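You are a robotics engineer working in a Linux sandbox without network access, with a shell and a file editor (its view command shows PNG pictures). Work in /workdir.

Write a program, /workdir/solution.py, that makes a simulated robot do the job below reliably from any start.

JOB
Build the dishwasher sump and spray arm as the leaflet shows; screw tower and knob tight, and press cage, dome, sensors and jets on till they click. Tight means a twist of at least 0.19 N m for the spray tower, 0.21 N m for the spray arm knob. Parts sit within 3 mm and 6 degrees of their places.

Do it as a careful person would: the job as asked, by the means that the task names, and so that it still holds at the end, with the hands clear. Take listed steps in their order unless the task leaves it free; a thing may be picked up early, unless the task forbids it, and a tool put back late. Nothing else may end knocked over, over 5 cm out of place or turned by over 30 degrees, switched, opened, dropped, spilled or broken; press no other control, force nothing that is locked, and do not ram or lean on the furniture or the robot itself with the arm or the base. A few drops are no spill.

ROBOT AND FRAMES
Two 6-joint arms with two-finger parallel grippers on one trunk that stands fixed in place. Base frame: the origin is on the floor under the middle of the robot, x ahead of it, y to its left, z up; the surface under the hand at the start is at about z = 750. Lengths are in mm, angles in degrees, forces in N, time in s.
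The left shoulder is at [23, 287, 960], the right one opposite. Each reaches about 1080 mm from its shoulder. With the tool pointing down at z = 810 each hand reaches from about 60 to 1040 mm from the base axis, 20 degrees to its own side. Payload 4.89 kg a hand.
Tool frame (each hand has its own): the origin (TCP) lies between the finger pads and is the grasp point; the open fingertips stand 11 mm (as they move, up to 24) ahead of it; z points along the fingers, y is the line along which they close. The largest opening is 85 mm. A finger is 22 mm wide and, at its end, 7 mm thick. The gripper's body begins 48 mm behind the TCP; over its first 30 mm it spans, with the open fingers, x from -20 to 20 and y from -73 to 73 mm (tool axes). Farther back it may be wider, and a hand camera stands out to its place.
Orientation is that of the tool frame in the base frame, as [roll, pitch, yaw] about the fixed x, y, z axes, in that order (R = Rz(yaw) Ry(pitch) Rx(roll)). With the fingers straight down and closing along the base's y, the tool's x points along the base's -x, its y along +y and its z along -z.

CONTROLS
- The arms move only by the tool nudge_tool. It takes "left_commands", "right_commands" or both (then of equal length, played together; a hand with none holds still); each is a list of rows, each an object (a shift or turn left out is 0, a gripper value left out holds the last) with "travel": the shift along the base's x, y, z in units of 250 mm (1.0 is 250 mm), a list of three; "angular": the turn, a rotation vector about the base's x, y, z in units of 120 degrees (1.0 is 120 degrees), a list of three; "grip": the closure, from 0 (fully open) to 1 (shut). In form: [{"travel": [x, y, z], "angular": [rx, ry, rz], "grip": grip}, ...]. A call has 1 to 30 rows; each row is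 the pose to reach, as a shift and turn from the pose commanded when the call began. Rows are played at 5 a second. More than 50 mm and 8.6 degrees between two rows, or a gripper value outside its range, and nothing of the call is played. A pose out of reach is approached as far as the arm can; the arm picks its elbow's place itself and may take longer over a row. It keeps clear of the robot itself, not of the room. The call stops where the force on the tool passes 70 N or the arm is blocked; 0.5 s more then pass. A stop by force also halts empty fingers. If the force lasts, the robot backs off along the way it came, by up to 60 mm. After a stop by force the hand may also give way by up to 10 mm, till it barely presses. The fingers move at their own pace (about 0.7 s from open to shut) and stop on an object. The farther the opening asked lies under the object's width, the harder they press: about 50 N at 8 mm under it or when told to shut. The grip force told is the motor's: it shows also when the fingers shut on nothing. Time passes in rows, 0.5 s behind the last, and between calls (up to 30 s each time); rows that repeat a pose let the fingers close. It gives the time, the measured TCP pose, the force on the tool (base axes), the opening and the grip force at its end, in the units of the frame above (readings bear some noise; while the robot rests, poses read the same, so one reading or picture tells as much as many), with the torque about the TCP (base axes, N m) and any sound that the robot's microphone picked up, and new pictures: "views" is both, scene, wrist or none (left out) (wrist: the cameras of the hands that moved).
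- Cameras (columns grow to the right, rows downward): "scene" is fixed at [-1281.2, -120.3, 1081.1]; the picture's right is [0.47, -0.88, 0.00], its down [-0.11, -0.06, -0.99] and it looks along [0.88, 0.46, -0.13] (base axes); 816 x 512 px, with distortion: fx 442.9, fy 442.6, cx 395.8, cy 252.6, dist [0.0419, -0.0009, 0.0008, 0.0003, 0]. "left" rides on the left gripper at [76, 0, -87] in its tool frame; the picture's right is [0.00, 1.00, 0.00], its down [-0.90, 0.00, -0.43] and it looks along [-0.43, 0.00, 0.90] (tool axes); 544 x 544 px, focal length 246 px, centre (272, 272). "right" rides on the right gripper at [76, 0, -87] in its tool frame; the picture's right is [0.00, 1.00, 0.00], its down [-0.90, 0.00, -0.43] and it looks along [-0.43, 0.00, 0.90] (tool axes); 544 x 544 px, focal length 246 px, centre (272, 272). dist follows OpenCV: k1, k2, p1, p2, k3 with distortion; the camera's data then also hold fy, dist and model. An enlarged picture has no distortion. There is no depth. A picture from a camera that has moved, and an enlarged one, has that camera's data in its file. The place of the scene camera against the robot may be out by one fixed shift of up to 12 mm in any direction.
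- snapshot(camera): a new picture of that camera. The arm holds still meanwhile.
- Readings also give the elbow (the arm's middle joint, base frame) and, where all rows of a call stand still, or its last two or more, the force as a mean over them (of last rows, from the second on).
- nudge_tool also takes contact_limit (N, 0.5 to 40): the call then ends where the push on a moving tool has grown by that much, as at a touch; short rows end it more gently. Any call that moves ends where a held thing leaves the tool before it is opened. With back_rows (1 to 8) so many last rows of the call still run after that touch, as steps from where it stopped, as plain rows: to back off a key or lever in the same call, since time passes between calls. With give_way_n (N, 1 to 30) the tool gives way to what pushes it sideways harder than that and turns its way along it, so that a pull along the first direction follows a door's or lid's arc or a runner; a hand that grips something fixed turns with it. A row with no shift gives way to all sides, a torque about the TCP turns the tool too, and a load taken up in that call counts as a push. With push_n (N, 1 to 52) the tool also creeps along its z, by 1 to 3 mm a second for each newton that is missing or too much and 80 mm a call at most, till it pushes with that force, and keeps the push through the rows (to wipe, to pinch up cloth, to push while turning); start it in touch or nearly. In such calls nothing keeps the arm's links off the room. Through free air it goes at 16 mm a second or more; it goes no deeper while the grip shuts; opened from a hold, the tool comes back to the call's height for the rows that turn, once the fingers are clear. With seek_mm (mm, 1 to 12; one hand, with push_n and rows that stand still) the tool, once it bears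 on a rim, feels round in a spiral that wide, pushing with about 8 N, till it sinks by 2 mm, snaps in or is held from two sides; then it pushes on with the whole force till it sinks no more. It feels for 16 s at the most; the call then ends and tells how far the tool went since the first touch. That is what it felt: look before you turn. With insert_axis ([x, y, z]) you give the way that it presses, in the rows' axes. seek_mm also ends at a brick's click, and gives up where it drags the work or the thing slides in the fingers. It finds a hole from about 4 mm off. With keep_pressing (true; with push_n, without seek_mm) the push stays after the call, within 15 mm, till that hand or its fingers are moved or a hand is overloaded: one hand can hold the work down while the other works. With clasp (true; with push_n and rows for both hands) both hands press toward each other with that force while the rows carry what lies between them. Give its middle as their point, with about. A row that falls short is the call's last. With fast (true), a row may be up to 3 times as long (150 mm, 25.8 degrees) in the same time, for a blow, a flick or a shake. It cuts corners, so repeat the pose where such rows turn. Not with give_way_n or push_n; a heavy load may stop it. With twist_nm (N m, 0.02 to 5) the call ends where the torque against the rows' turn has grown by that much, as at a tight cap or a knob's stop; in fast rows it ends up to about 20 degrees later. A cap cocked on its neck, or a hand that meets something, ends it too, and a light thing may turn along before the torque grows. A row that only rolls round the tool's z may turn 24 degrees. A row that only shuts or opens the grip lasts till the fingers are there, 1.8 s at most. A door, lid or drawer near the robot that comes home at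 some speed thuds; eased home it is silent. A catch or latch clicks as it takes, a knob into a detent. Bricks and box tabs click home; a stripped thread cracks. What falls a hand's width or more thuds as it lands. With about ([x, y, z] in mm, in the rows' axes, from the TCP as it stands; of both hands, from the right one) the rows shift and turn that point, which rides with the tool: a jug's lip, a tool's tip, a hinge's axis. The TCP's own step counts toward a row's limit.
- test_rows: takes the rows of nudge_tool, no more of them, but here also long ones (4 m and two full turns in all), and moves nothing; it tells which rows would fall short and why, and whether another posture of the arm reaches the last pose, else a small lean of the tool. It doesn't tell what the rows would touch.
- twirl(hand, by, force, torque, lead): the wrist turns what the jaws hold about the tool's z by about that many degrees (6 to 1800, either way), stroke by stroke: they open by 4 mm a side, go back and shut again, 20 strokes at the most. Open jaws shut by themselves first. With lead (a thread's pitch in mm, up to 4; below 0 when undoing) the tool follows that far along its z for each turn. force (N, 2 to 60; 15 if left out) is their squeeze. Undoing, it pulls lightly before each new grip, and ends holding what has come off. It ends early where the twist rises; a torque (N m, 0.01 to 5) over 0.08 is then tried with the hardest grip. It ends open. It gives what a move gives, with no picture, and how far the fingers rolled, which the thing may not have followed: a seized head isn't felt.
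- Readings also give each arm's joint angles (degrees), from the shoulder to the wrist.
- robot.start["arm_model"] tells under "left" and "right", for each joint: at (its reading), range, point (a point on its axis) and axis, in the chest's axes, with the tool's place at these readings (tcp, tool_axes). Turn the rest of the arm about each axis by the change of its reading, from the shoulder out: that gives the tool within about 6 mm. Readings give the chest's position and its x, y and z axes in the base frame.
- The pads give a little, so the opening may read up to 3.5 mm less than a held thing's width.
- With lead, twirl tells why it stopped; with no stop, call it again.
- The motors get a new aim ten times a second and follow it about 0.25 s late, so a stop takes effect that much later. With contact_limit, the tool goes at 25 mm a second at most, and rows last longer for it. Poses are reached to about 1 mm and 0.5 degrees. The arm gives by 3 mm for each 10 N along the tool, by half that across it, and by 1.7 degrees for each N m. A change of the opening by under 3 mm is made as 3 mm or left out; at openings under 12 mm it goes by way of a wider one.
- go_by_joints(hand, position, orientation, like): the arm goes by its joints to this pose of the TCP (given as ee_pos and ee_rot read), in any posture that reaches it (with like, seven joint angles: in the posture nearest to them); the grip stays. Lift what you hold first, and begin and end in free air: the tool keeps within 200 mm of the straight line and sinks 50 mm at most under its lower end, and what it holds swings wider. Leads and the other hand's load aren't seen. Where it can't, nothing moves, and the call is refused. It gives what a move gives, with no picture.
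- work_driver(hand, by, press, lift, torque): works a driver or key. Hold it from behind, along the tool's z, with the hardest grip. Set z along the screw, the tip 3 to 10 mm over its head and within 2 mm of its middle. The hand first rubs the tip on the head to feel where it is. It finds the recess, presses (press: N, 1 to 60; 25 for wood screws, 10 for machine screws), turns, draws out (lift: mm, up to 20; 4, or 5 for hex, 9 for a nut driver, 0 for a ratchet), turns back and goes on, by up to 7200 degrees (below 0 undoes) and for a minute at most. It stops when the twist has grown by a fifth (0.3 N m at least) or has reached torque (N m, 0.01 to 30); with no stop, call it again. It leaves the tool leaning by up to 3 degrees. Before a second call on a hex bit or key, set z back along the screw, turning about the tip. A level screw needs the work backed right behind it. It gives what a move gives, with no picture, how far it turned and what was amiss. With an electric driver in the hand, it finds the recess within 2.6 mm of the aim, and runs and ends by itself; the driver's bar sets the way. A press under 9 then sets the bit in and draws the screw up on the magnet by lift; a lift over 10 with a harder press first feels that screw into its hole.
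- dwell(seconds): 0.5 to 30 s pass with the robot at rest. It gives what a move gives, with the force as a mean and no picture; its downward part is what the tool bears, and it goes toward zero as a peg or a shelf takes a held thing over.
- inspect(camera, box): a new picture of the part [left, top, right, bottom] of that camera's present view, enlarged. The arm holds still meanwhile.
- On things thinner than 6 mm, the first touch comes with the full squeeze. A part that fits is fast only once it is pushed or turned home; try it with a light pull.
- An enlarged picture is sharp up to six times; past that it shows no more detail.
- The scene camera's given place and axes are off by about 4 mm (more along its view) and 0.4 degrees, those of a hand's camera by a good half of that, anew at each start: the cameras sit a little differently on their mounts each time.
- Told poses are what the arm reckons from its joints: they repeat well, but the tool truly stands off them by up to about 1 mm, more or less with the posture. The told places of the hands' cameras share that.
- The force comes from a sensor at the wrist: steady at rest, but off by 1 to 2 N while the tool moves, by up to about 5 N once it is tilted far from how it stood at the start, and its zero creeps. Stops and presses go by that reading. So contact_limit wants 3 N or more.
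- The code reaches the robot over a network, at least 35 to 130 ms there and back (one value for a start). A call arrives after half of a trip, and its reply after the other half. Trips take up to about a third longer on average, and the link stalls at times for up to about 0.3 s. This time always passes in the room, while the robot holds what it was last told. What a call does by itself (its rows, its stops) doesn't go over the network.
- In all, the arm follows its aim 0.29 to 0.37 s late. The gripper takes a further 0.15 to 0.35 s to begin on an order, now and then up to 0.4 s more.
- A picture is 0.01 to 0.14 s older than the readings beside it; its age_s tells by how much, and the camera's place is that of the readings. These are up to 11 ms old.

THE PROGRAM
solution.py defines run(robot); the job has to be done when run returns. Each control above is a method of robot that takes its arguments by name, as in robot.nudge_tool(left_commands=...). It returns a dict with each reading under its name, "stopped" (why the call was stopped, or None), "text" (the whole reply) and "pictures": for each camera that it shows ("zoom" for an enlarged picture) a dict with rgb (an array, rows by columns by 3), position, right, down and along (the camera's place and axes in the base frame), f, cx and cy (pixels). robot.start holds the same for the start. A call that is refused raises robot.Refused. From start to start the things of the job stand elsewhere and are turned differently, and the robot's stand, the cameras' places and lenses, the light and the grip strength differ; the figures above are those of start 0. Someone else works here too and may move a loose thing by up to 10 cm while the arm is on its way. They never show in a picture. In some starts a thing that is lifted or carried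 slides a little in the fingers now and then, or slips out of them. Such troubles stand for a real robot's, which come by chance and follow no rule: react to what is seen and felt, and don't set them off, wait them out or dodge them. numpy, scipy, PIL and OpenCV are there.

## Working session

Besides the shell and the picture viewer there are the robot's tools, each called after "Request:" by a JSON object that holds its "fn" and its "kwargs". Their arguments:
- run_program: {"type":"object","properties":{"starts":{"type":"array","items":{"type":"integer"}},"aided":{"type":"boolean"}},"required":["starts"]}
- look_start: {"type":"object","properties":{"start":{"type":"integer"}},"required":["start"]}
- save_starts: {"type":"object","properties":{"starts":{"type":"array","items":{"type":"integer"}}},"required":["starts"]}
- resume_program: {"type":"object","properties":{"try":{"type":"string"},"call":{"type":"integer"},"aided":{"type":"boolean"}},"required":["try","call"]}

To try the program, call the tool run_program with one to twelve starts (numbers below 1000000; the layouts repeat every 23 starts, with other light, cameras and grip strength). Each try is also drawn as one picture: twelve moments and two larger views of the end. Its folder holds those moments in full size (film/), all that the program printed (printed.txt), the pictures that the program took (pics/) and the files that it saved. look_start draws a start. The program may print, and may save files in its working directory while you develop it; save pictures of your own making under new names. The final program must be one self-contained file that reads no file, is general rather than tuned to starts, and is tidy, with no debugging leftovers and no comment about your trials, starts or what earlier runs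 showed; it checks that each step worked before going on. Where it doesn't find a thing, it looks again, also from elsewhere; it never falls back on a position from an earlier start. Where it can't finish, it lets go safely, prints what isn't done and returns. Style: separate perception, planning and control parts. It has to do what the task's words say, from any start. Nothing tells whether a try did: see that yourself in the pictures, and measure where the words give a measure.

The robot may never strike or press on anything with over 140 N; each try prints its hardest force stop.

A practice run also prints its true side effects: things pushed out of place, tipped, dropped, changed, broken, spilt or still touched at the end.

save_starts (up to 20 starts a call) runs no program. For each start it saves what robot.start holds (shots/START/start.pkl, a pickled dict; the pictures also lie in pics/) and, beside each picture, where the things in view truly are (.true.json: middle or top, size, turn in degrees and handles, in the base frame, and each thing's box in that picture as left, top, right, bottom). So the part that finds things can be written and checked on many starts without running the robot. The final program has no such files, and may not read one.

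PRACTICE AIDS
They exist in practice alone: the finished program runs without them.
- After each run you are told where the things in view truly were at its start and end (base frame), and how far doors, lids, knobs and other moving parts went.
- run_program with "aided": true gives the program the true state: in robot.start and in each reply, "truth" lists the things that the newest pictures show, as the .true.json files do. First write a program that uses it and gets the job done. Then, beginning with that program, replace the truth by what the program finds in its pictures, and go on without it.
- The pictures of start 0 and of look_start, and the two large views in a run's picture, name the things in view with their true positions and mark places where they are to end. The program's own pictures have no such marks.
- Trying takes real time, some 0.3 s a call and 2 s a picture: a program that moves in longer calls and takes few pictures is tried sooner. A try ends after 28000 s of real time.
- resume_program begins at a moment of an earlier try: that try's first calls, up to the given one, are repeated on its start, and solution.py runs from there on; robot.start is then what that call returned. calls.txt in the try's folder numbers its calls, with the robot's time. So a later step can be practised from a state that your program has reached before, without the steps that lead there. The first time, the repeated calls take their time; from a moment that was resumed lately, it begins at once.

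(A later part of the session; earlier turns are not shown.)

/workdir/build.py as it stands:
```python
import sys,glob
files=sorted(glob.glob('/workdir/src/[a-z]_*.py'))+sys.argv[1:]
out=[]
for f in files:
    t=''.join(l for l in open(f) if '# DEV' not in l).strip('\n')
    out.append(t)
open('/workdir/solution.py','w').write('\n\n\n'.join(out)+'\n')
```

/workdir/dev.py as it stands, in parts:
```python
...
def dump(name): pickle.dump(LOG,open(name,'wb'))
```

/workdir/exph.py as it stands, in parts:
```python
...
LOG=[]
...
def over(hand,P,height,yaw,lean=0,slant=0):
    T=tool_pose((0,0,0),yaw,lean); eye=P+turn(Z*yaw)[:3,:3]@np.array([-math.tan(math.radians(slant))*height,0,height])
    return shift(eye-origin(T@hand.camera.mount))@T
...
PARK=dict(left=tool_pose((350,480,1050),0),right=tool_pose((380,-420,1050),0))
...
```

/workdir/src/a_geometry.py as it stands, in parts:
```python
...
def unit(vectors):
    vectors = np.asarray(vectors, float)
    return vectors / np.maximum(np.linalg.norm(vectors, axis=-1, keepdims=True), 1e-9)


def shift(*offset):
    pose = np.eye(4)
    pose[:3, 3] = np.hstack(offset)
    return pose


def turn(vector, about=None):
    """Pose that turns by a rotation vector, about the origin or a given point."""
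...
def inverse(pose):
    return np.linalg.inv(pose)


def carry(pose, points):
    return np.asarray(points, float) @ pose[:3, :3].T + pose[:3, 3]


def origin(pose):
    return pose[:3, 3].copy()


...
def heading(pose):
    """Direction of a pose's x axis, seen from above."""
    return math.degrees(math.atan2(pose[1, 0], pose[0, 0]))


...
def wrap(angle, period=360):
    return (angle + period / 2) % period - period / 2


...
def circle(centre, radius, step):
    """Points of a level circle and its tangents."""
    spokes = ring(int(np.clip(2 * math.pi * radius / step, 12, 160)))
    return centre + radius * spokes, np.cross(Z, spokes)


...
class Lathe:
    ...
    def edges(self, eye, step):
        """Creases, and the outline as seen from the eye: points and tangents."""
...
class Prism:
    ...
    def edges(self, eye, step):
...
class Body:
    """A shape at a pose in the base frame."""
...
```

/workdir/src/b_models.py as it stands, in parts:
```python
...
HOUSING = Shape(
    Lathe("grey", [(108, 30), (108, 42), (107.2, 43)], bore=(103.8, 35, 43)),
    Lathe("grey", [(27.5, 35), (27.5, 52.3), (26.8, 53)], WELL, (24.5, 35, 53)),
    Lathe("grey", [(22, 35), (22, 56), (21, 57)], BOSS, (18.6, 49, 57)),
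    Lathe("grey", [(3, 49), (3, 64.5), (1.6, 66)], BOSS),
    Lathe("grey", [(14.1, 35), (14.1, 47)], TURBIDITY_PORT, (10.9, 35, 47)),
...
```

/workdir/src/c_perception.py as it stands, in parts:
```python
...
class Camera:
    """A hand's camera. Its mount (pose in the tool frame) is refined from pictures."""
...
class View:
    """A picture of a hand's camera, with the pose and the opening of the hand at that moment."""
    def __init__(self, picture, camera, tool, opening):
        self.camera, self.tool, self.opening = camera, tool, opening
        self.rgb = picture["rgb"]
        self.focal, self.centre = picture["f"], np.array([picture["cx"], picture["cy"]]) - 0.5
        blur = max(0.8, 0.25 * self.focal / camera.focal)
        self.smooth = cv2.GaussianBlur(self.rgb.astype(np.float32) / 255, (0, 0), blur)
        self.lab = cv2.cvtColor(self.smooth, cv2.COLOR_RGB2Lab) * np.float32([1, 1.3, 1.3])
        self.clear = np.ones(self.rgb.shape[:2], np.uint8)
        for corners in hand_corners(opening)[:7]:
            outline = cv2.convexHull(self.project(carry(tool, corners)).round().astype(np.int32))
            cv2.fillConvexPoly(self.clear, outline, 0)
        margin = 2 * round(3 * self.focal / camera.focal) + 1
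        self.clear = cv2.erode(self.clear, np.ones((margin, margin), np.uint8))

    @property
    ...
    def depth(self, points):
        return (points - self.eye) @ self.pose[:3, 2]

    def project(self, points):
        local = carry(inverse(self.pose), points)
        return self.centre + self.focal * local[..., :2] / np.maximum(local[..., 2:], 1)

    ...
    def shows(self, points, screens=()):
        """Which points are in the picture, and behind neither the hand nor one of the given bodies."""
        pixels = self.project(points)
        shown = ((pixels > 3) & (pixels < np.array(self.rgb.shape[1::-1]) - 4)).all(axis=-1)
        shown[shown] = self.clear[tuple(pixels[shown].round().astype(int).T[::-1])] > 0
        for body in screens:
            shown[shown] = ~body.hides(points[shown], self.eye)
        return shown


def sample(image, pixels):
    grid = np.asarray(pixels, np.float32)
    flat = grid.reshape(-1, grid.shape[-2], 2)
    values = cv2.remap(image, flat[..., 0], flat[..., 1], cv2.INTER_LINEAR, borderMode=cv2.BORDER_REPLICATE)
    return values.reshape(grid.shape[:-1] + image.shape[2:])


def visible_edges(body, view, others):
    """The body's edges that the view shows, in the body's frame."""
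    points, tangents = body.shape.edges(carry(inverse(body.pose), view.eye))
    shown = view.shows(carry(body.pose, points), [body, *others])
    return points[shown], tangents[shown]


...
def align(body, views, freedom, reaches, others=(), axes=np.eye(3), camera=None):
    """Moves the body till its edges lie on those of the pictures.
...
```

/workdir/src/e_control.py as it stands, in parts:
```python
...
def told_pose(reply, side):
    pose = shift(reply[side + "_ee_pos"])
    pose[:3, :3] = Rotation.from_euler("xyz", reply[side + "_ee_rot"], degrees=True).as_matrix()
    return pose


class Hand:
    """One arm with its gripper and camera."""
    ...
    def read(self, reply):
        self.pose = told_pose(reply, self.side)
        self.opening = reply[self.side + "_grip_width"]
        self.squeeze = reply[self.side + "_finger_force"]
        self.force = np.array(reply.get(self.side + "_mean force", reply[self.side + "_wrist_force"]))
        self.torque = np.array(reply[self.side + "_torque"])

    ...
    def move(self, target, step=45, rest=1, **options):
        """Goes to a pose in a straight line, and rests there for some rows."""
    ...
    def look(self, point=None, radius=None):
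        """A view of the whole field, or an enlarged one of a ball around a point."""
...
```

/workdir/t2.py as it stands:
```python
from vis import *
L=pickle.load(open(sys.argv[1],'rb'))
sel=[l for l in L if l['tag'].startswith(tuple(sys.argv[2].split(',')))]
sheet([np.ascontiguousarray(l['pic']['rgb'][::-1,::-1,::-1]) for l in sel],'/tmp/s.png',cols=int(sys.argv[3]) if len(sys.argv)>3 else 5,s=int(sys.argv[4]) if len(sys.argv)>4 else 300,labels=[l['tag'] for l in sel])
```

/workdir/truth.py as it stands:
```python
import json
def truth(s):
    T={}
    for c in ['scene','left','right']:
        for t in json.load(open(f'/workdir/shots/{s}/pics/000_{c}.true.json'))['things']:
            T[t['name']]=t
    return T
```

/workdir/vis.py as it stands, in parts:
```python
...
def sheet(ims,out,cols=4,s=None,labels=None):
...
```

```bash
cd /workdir; cut -c1-150 runs/017_start2/printed.txt | head -36; python3 t2.py runs/017_start2/log.pkl "" 4 300; tail -1 runs/017_start2/calls.txt
```

```text
   more 10 [614.3  40.1 900. ] F [-2.7  -1.88 15.71] T [-0.1   0.15  0.05] w 31.7 sq 40.9 []
   more 20 [614.2  40.2 900. ] F [-2.52 -2.04 14.92] T [-0.07  0.17  0.02] w 31.7 sq 40.8 []
   more 30 [614.2  40.2 899.9] F [-2.45 -2.   15.06] T [0.   0.15 0.03] w 31.7 sq 41.2 []
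   more 40 [614.2  40.2 899.8] F [-2.51 -2.1  15.24] T [-0.01  0.19  0.04] w 31.7 sq 40.6 []
   more 50 [614.2  40.3 899.8] F [-2.93 -1.73 14.32] T [-0.17 -0.05  0.05] w 31.7 sq 41.2 []
   more 60 [614.2  40.3 899.6] F [-2.51 -1.58 14.97] T [-0.16  0.03  0.04] w 31.7 sq 41.3 []
   more 70 [614.1  40.3 899.5] F [-2.32 -1.44 15.16] T [-0.09  0.14  0.03] w 31.7 sq 40.8 []
   more 80 [614.1  40.3 899.5] F [-2.84 -1.63 14.97] T [-0.04  0.11  0.03] w 31.7 sq 41.1 []
   more 90 [614.2  40.4 899.4] F [-2.74 -1.96 14.62] T [-0.09  0.15  0.04] w 31.7 sq 41.2 []
   more 100 [614.5  40.2 899.5] F [-2.59 -1.85 14.4 ] T [-0.04  0.13  0.03] w 31.7 sq 40.8 []
   more 110 [614.5  40.2 899.4] F [-2.86 -1.52 15.  ] T [-0.08  0.1   0.03] w 31.7 sq 40.9 []
   more 120 [614.4  40.2 899.3] F [-2.6  -1.8  14.87] T [-0.06  0.21  0.03] w 31.7 sq 41.2 []
   more 129 [614.5  40.3 899.2] F [-2.77 -1.8  14.78] T [-0.06  0.16  0.03] w 31.7 sq 40.7 []
   more 140 [614.4  40.3 899.1] F [-2.46 -1.38 15.04] T [0.01 0.17 0.02] w 31.7 sq 41.0 []
   more 150 [614.5  40.3 899. ] F [-2.8  -1.73 14.79] T [-0.02  0.15  0.03] w 31.7 sq 40.4 []
   more 160 [614.5  40.3 899. ] F [-2.4  -1.94 14.96] T [0.   0.16 0.03] w 31.7 sq 41.0 []
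   more 170 [614.3  40.3 898.8] F [-2.38 -1.66 14.76] T [-0.07  0.2  -0.01] w 31.7 sq 40.8 []
   more 180 [614.4  40.3 898.7] F [-2.61 -1.97 14.82] T [-0.1   0.18  0.03] w 31.7 sq 40.9 []
   more 190 [614.4  40.3 898.7] F [-2.6  -1.94 14.74] T [-0.03  0.25  0.03] w 31.7 sq 40.7 []
   more 200 [614.4  40.4 898.6] F [-3.19 -1.86 14.68] T [-0.1   0.05  0.1 ] w 31.7 sq 41.0 []
   more 202 [614.4  40.4 898.5] F [-2.69 -1.39 14.75] T [-0.05  0.02  0.15] w 31.7 sq 40.2 []
   more 204 [614.4  40.3 898.3] F [-2.03  0.77 14.37] T [0.   0.05 0.13] w 31.7 sq 40.1 []
   more 205 [614.5  40.5 898. ] F [-1.75  0.4  14.78] T [0.01 0.14 0.2 ] w 31.2 sq 39.8 []
   more 207 [614.6  40.5 897.7] F [-2.05  0.3  14.49] T [0.03 0.02 0.29] w 31.2 sq 39.5 []
   more 209 [614.5  40.5 897.6] F [-1.88 -2.13 15.02] T [0.01 0.19 0.31] w 31.2 sq 39.2 []
   more 211 [614.5  40.5 897.6] F [-1.52 -1.23 14.91] T [-0.04  0.17  0.32] w 31.2 sq 38.5 []
   more 213 [614.5  40.6 897.5] F [-2.33 -1.24 14.5 ] T [0.09 0.12 0.34] w 31.2 sq 39.6 []
   more 215 [614.4  40.4 897.6] F [-1.74  0.1  15.06] T [-0.08  0.1   0.35] w 31.7 sq 39.2 []
   more 217 [614.4  40.5 897.5] F [-2.22 -1.86 14.46] T [-0.03  0.1   0.56] w 31.7 sq 39.7 []
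   gripped [818.9 330.3 788.6] F [0.48 0.2  3.7 ] T [0.08 0.22 0.06] w 16.7 sq 26.0 []
   lifted [819.8 330.  985. ] F [ 1.04 -0.19 -0.45] T [0.05 0.11 0.03] w 16.7 sq 26.2 []
   in hand shift [ 0.3  -0.12 -0.46] [-0.    0.91  0.  ]
arm [614.3   39.95 851.03] -157.2011961374595 0.5894097027019922
   touch -1.9 [ 0.14 -0.23] [451.1 -21.5 895.4] F [ 1.3  0.2 -0.6] T [-0.07  0.15 -0.01] w 16.7 sq 26.2 []
arm [614.35  40.23 850.92] -157.83713765654187 1.0820734402042347
   L 1.9 [775.9 106.7 907.3] F [ 0.86 -0.52 -0.1 ] T [0.03 0.07 0.02] w 0.0 sq 33.2 []
778 1382.8 s nudge_tool
```

View /tmp/s.png

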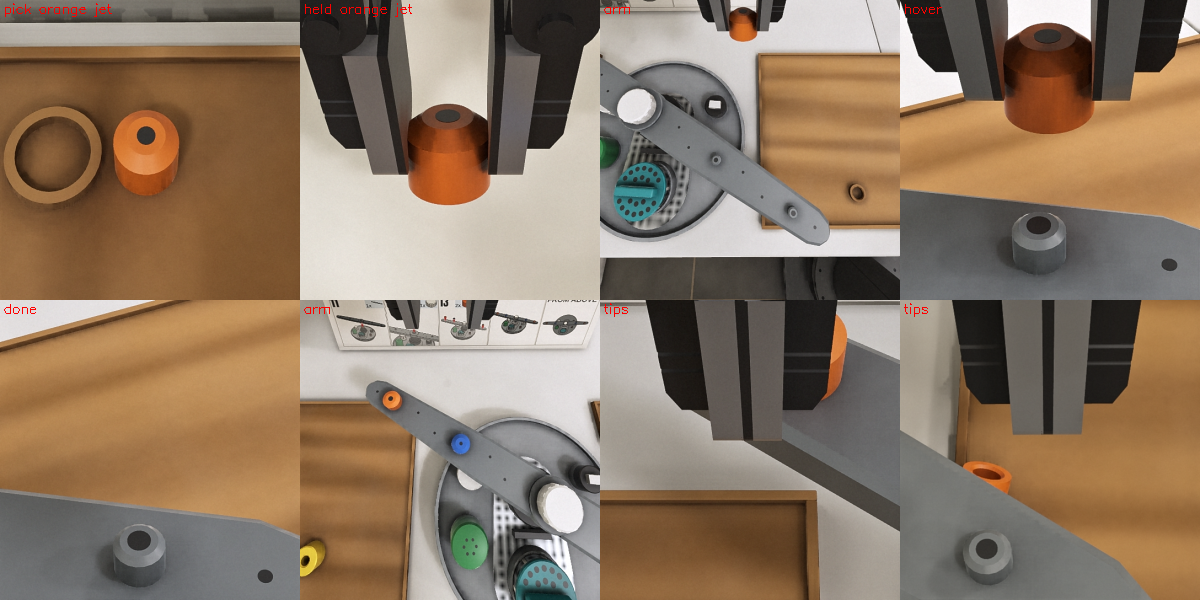

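```bash
cd /workdir
cat > t4.py <<'E'
from vis import *
from truth import truth
L=pickle.load(open('runs/011_start2/log.pkl','rb'))
print([ (l['tag'],l['pic']['rgb'].shape,round(l['pic']['f'])) for l in L[:12]])
ims=[];lab=[]
for s in range(12):
    S=pickle.load(open(f'shots/{s}/start.pkl','rb'))
    for side in('left','right'):
        ims.append(np.ascontiguousarray(S['pictures'][side]['rgb'][::-1,::-1,::-1])); lab.append(f"{s} {side} {np.round(S[side+'_ee_pos'])}")
sheet(ims,'/tmp/s.png',6,300,lab)
for s in range(23):
    T=truth(s); h=T['sump housing']; H=shift(*h['centre'][:2],0)@turn(Z*h['yaw']); a=T.get('lower spray arm')
    print(s,h['centre'],h['yaw'],carry(inverse(H),a['centre']).round(),a['yaw'], T['sump screen']['yaw'] if 'sump screen' in T else None,T['fine filter']['yaw'])
E
python3 t4.py
```

```text
[('cal', (544, 544, 3), 441), ('cal', (544, 544, 3), 545), ('cal', (544, 544, 3), 441), ('cal', (544, 544, 3), 479), ('cal', (544, 544, 3), 444), ('cal', (544, 544, 3), 545), ('cal', (544, 544, 3), 441), ('cal', (544, 544, 3), 479), ('pick float', (544, 544, 3), 1197), ('held float', (544, 544, 3), 1176), ('seat float', (544, 544, 3), 524), ('hover float', (544, 544, 3), 906)]
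0 [681.0, -22.0, 784.0] -135.0 [ -2. 165. 761.] -135.0 -45.0 -135.0
1 [614.0, 48.0, 784.0] -135.0 [  1. 162. 761.] -135.0 -57.0 -135.0
2 [600.0, 57.0, 784.0] -138.0 [ -1. 181. 761.] -134.0 -45.0 -135.0
3 [612.0, -12.0, 784.0] -135.0 [ 13. 170. 761.] -135.0 -45.0 -135.0
4 [651.0, 89.0, 784.0] -134.0 [  8. 165. 761.] -135.0 -45.0 -135.0
5 [686.0, 60.0, 784.0] -135.0 [ 37. 180. 761.] -136.0 -45.0 -135.0
6 [637.0, 158.0, 784.0] -137.0 [ 21. 180. 761.] -134.0 -45.0 80.0
7 [706.0, 26.0, 784.0] -133.0 [-37. 191. 761.] -135.0 -45.0 136.0
8 [614.0, 48.0, 784.0] -135.0 [  1. 162. 761.] -135.0 -45.0 -135.0
9 [645.0, -64.0, 784.0] -135.0 [ -7. 161. 761.] -135.0 -33.0 154.0
10 [589.0, 80.0, 784.0] -132.0 [ 13. 152. 761.] -135.0 -45.0 -25.0
11 [623.0, 117.0, 784.0] -138.0 [ -2. 154. 761.] -135.0 -45.0 -135.0
12 [572.0, 28.0, 784.0] -135.0 [  6. 177. 761.] -135.0 -45.0 -32.0
13 [614.0, 111.0, 784.0] -136.0 [ -1. 154. 761.] -136.0 -45.0 -135.0
14 [637.0, 99.0, 784.0] -133.0 [  8. 182. 761.] -135.0 -45.0 -135.0
15 [649.0, 154.0, 784.0] -135.0 [  0. 163. 761.] -135.0 -45.0 -135.0
16 [574.0, 87.0, 784.0] -134.0 [-45. 169. 761.] -135.0 -45.0 -136.0
17 [684.0, -14.0, 784.0] -132.0 [ 14. 168. 761.] -135.0 -45.0 -135.0
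18 [587.0, 89.0, 784.0] -135.0 [ 10. 160. 761.] -135.0 -45.0 -167.0
19 [614.0, 48.0, 784.0] -135.0 [  1. 162. 761.] -135.0 -45.0 117.0
20 [614.0, 48.0, 784.0] -135.0 [-23. 165. 761.] -135.0 -45.0 -135.0
21 [634.0, -39.0, 784.0] -135.0 [  6. 188. 761.] -134.0 -45.0 -135.0
22 [644.0, -48.0, 784.0] -134.0 [  7. 173. 761.] -135.0 -45.0 -133.0
```

View /tmp/s.png

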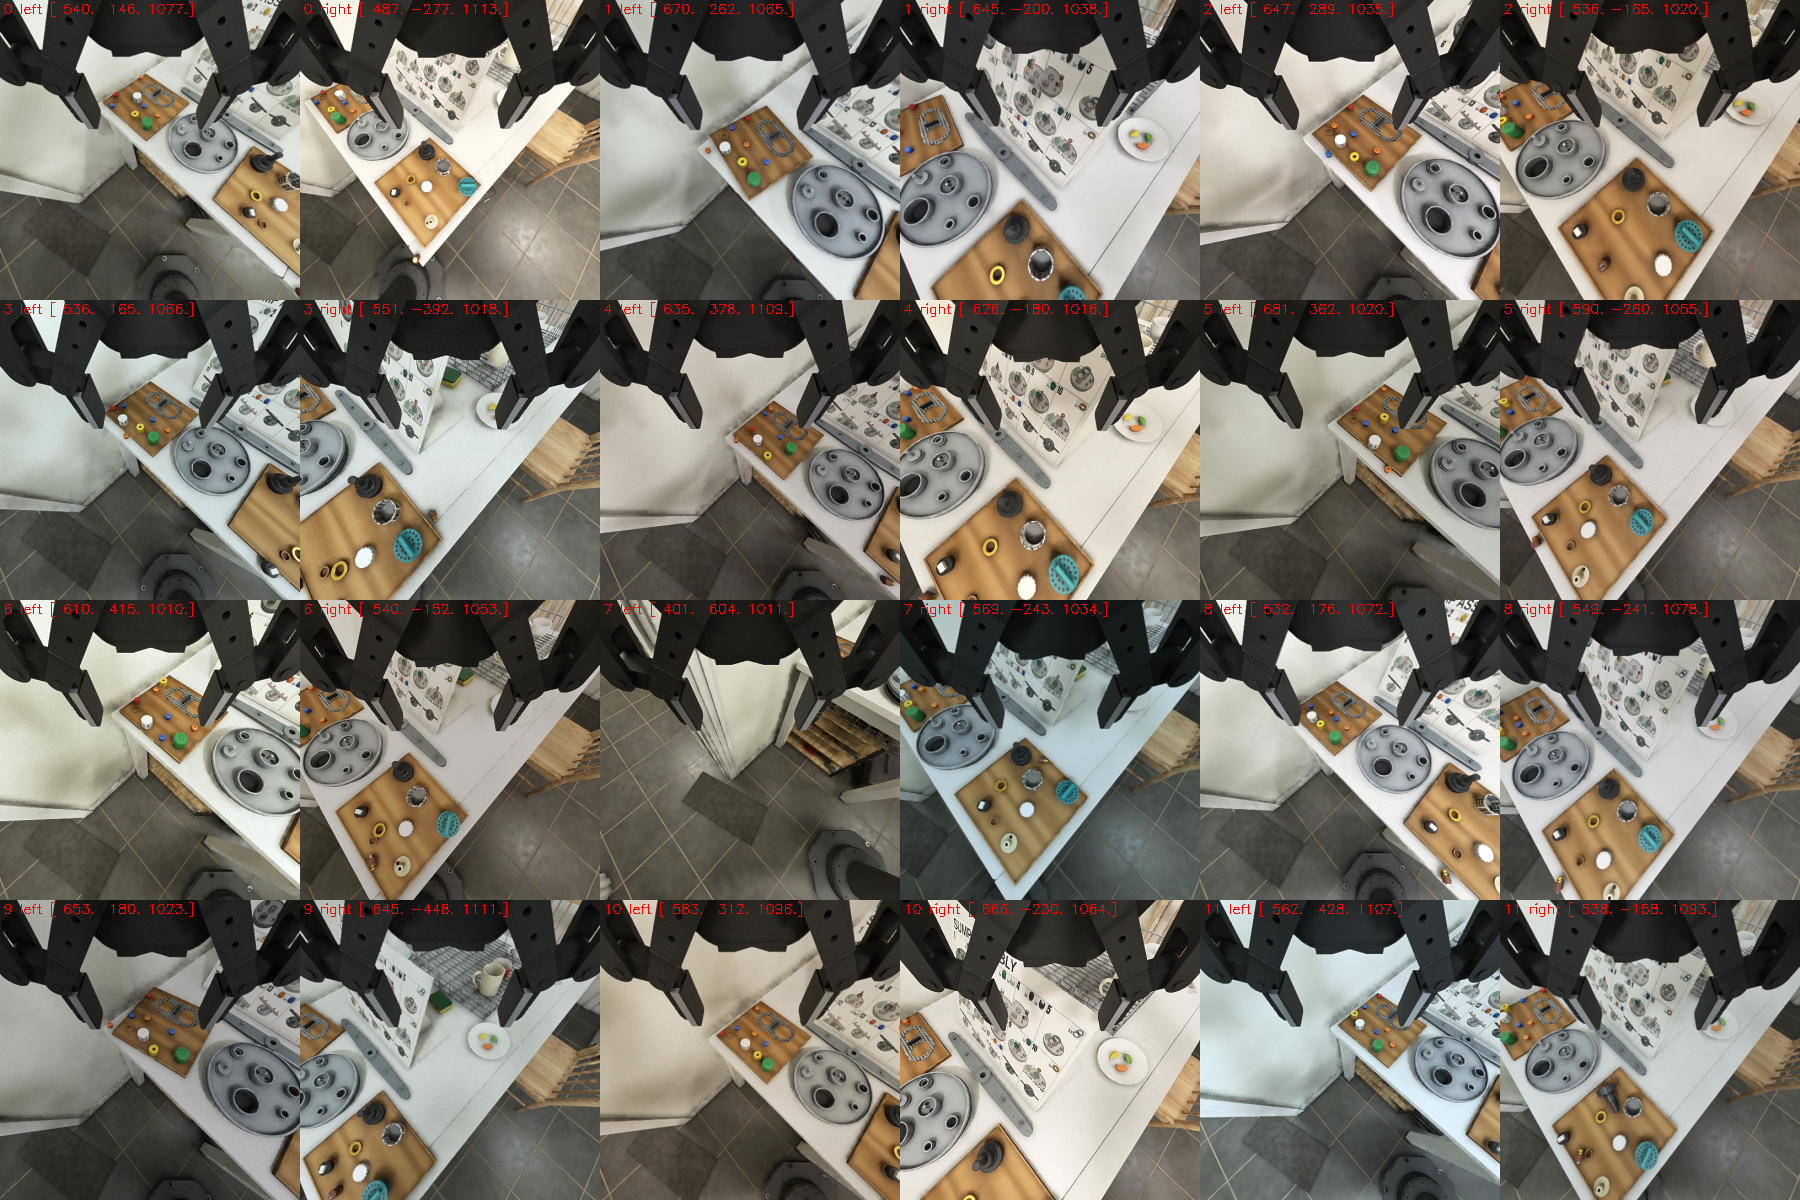

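```bash
cd /workdir && python3 - <<'E'
s=open('src/c_perception.py').read()
s=s.replace('''        self.clear = cv2.erode(self.clear, np.ones((margin, margin), np.uint8))
''','''        self.clear = cv2.erode(self.clear, np.ones((margin, margin), np.uint8), borderValue=0)
        self.maps = {}
''')
s=s.replace('''        shown = ((pixels > 3) & (pixels < np.array(self.rgb.shape[1::-1]) - 4)).all(axis=-1)
''','''        shown = ((pixels > 0) & (pixels < len(self.rgb) - 1)).all(axis=-1)
''')
s=s.replace('''

def sample(image''','''
    def edge_map(self, blur):
        """Per pixel: the edge's strength times cosine and sine of twice its angle, and whether it is in clear view."""
        blur = 2 ** (round(2 * math.log2(max(blur, 0.7))) / 2)
        if blur not in self.maps:
            lab = cv2.GaussianBlur(self.lab, (0, 0), blur)
            dx, dy = (cv2.Sobel(lab, cv2.CV_32F, *order) * math.hypot(blur, 0.8) / 8 for order in ((1, 0), (0, 1)))
            xx, yy, xy = (dx * dx).sum(axis=2), (dy * dy).sum(axis=2), (dx * dy).sum(axis=2)
            scale = self.clear / (xx + yy + 2.0)
            self.maps[blur] = np.dstack([(xx - yy) * scale, 2 * xy * scale, self.clear]).astype(np.float32)
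        return self.maps[blur]


def sample(image''')
s+='''

def grid(reach, step):
    """Level offsets that fill a disc."""
    line_ = np.arange(-(reach // step), reach // step + 1) * step
    offsets = np.array([(x, y, 0.0) for x in line_ for y in line_])
    return offsets[np.linalg.norm(offsets, axis=1) <= reach]


def thinned(count, *arrays):
    keep = np.linspace(0, len(arrays[0]) - 1, min(count, len(arrays[0]))).astype(int)
    return [array[keep] for array in arrays]


def edge_support(view, points, tangents, offsets, tolerance):
    """For each offset of some model edges: the mean support by the picture's edges, and the share in view."""
    moved = offsets[:, None] + points
    start = view.project(moved)
    dx, dy = np.moveaxis(unit(view.project(moved + tangents) - start), -1, 0)
    blur = tolerance * view.focal / max(float(np.median(view.depth(moved))), 60)
    cosine, sine, clear = np.moveaxis(sample(view.edge_map(blur), start), -1, 0)
    share = clear.mean(axis=1)
    return (cosine * (dy * dy - dx * dx) - 2 * sine * dx * dy).mean(axis=1) / np.maximum(share, 0.6), share


def peaks(scores, places, count, distance):
    """Indices of the best scores whose places lie apart."""
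    found, free = [], np.ones(len(scores), bool)
    while free.any() and len(found) < count:
        found.append(int(np.where(free, scores, -np.inf).argmax()))
        free &= np.linalg.norm(places - places[found[-1]], axis=1) > distance
    return found


def find_housing(view, table):
    """The housing in a view, and how well it fits: first its rim, then the turn that suits its ports."""
    centre = view.eye * (1, 1, 0) + Z * table
    offsets = grid(600, 6)
    rim, _ = edge_support(view, *circle(centre + Z * 43, 107, 12), offsets, 2.5)
    found = []
    for index in peaks(rim, offsets, 3, 60):
        body = Body(HOUSING, shift(centre + offsets[index]))
        points, tangents = thinned(400, *HOUSING.edges(carry(inverse(body.pose), view.eye)))
        tops = points[:, 2] > 42
        nearby = grid(6, 3)
        trials = [(pose, edge_support(view, carry(pose, points[tops]), tangents[tops] @ pose[:3, :3].T, nearby, 1.5)[0])
                  for pose in (body.pose @ turn(Z * yaw) for yaw in range(0, 360, 4))]
        pose, support = max(trials, key=lambda trial: trial[1].max())
        body.pose = shift(nearby[support.argmax()]) @ pose
        align(body, [view], (10, 10, 5, 0, 0, 5), (4, 3, 3, 2, 2, 1.5))
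        points, tangents = visible_edges(body, view, ())
        if len(points) > 100:
            support, _ = edge_support(view, carry(body.pose, points), tangents @ body.pose[:3, :3].T, np.zeros((1, 3)), 0.7)
            found.append((support[0], body))
    return max(found, key=lambda pair: pair[0], default=(0, None))
'''
open('src/c_perception.py','w').write(s)
E
cat > t5.py <<'E'
from vis import *
from e_control import *
from truth import truth
import time
for s in range(25):
    S=pickle.load(open(f'shots/{s}/start.pkl','rb')); h=truth(s)['sump housing']; out=[]
    for side in('left','right'):
        tool=told_pose(S,side); p=S['pictures'][side]; v=View(p,Camera(p,tool),tool,85); t=time.time()
        sc,b=find_housing(v,750)
        out.append(f"{sc:.2f} {(origin(b.pose)-[*h['centre'][:2],750]).round()} {wrap(heading(b.pose)-h['yaw']):.0f} {time.time()-t:.1f}s" if b else 'none')
    print(s,out)
E
python3 t5.py
```

```text
0 ['0.65 [-1.  0. -6.] -1 0.7s', '0.44 [ -8. -10.  -0.] 4 0.5s']
1 ['0.71 [-1.  1. -1.] 0 0.5s', '0.71 [3. 1. 2.] -0 0.5s']
2 ['0.72 [-1.  4. -2.] 0 0.7s', '0.41 [-2. -7.  1.] 6 0.5s']
3 ['0.70 [ 1. -0.  0.] 1 0.5s', '0.36 [  2. -33.  -2.] 101 0.5s']
4 ['0.68 [ 0.  1. -1.] 1 0.5s', '0.71 [-1.  2. -0.] -0 0.5s']
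5 ['0.69 [-2.  0.  1.] 0 0.5s', '0.62 [4. 1. 4.] 1 0.5s']
6 ['0.71 [ 1. -1.  3.] -0 0.5s', '0.40 [ -2. -10.  -3.] 5 0.5s']
7 ['0.21 [-176.  382.   -2.] -45 0.5s', '0.59 [-1. -2.  1.] -0 0.5s']
8 ['0.65 [ 2. -2. -2.] -1 0.5s', '0.66 [ 2.  0. -1.] 0 0.5s']
9 ['0.67 [-1. -0.  2.] 0 0.5s', '0.65 [-2. -1.  4.] 0 0.5s']
10 ['0.63 [ 2. -4. -5.] -0 0.6s', '0.74 [ 2. -2. -5.] -0 0.5s']
11 ['0.48 [ 0.  4. -3.] -5 0.5s', '0.66 [-1.  1. -3.] -0 0.5s']
12 ['0.70 [ 1.  3. -2.] 0 0.6s', '0.46 [-144. -203.   -2.] 157 0.5s']
13 ['0.59 [-1.  5. -5.] -3 0.5s', '0.64 [1. 1. 4.] -0 0.5s']
14 ['0.69 [ 2. -1. -3.] -0 0.5s', '0.39 [168. 124.   1.] -83 0.5s']
15 ['0.68 [ 2. -2.  1.] -0 0.5s', '0.65 [ 3. -2. -1.] -0 0.5s']
16 ['0.71 [-2.  3.  2.] 0 0.6s', '0.68 [-1.  2.  2.] 0 0.5s']
17 ['0.51 [-6.  9. -0.] -3 0.5s', '0.66 [-5. -1.  0.] 0 0.5s']
18 ['0.70 [0. 0. 0.] -0 0.6s', '0.66 [ 3. -5. -3.] -0 0.5s']
19 ['0.69 [-1.  3.  2.] -0 0.5s', '0.69 [-3. -2. -2.] 0 0.5s']
20 ['0.70 [ 1.  0. -0.] 0 0.7s', '0.71 [ 1. -1.  4.] 0 0.5s']
21 ['0.73 [ 3. -1. -3.] 1 0.5s', '0.65 [-2.  0.  4.] 1 0.5s']
22 ['0.64 [-1.  2. -1.] -0 0.6s', '0.65 [ 0. -1.  4.] -0 0.5s']
23 ['0.46 [ 2.  9. -2.] -5 0.5s', '0.61 [-1. -1. -2.] -0 0.5s']
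24 ['0.46 [-2.  6. -1.] -1 0.6s', '0.64 [-1. -2. -1.] 0 0.5s']
```

```bash
cd /workdir && cat > exp8.py <<'E'
def run(robot):
    L,R=Hand(robot,'left'),Hand(robot,'right')
    sc,H0=max((find_housing(View(robot.start['pictures'][h.side],h.camera,h.pose,85),750) for h in (L,R)),key=lambda p:p[0])
    out=dict(truth=robot.start['truth'],H={})
    for h,o,side in((R,L,1),(L,R,-1)):
        o.move(PARK[o.side]); H=Body(HOUSING,H0.pose.copy()); c=origin(H.pose)+Z*50; y0=heading(H.pose)+90; vs=[]
        for yaw,ht,lean,slant in((125,200,-10,0),(35,190,15,35),(-55,200,-10,0),(0,300,0,-10)):
            h.move(over(h,c,ht,y0+yaw,lean,slant),rest=2); vs.append(keep(h.look(c,115),'cal',h))
        align(H,vs,(10,10,5,0,0,5),(8,6,5,4,3,2,2,1.5,1,1,0.7,0.5,0.5),camera=h.camera); out['H'][h.side]=H.pose
        keep(h.look(),'wide',h)
        if side==1:
            P=carry(H.pose,(0,150,0)); h.move(over(h,P,330,y0,5,15),rest=2); keep(h.look(P,240),'arm',h)
        P=carry(H.pose,(side*260,0,0)); h.move(over(h,P,300,y0,0,4),rest=2); keep(h.look(P,185),'tray',h)
        for dx in(-75,75):
            for dy in(-75,75): keep(h.look(carry(H.pose,(side*260+dx,dy,0)),95),'quarter',h)
        h.move(over(h,P,230,y0,15,32),rest=2); keep(h.look(P,200),'oblique',h)
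        for l in LOG:
            if l['side']==h.side: l['mount']=h.camera.mount.copy()
    out['log']=LOG; pickle.dump(out,open('survey.pkl','wb'))
E
python3 build.py exph.py exp8.py
```

```text
(no output)
```

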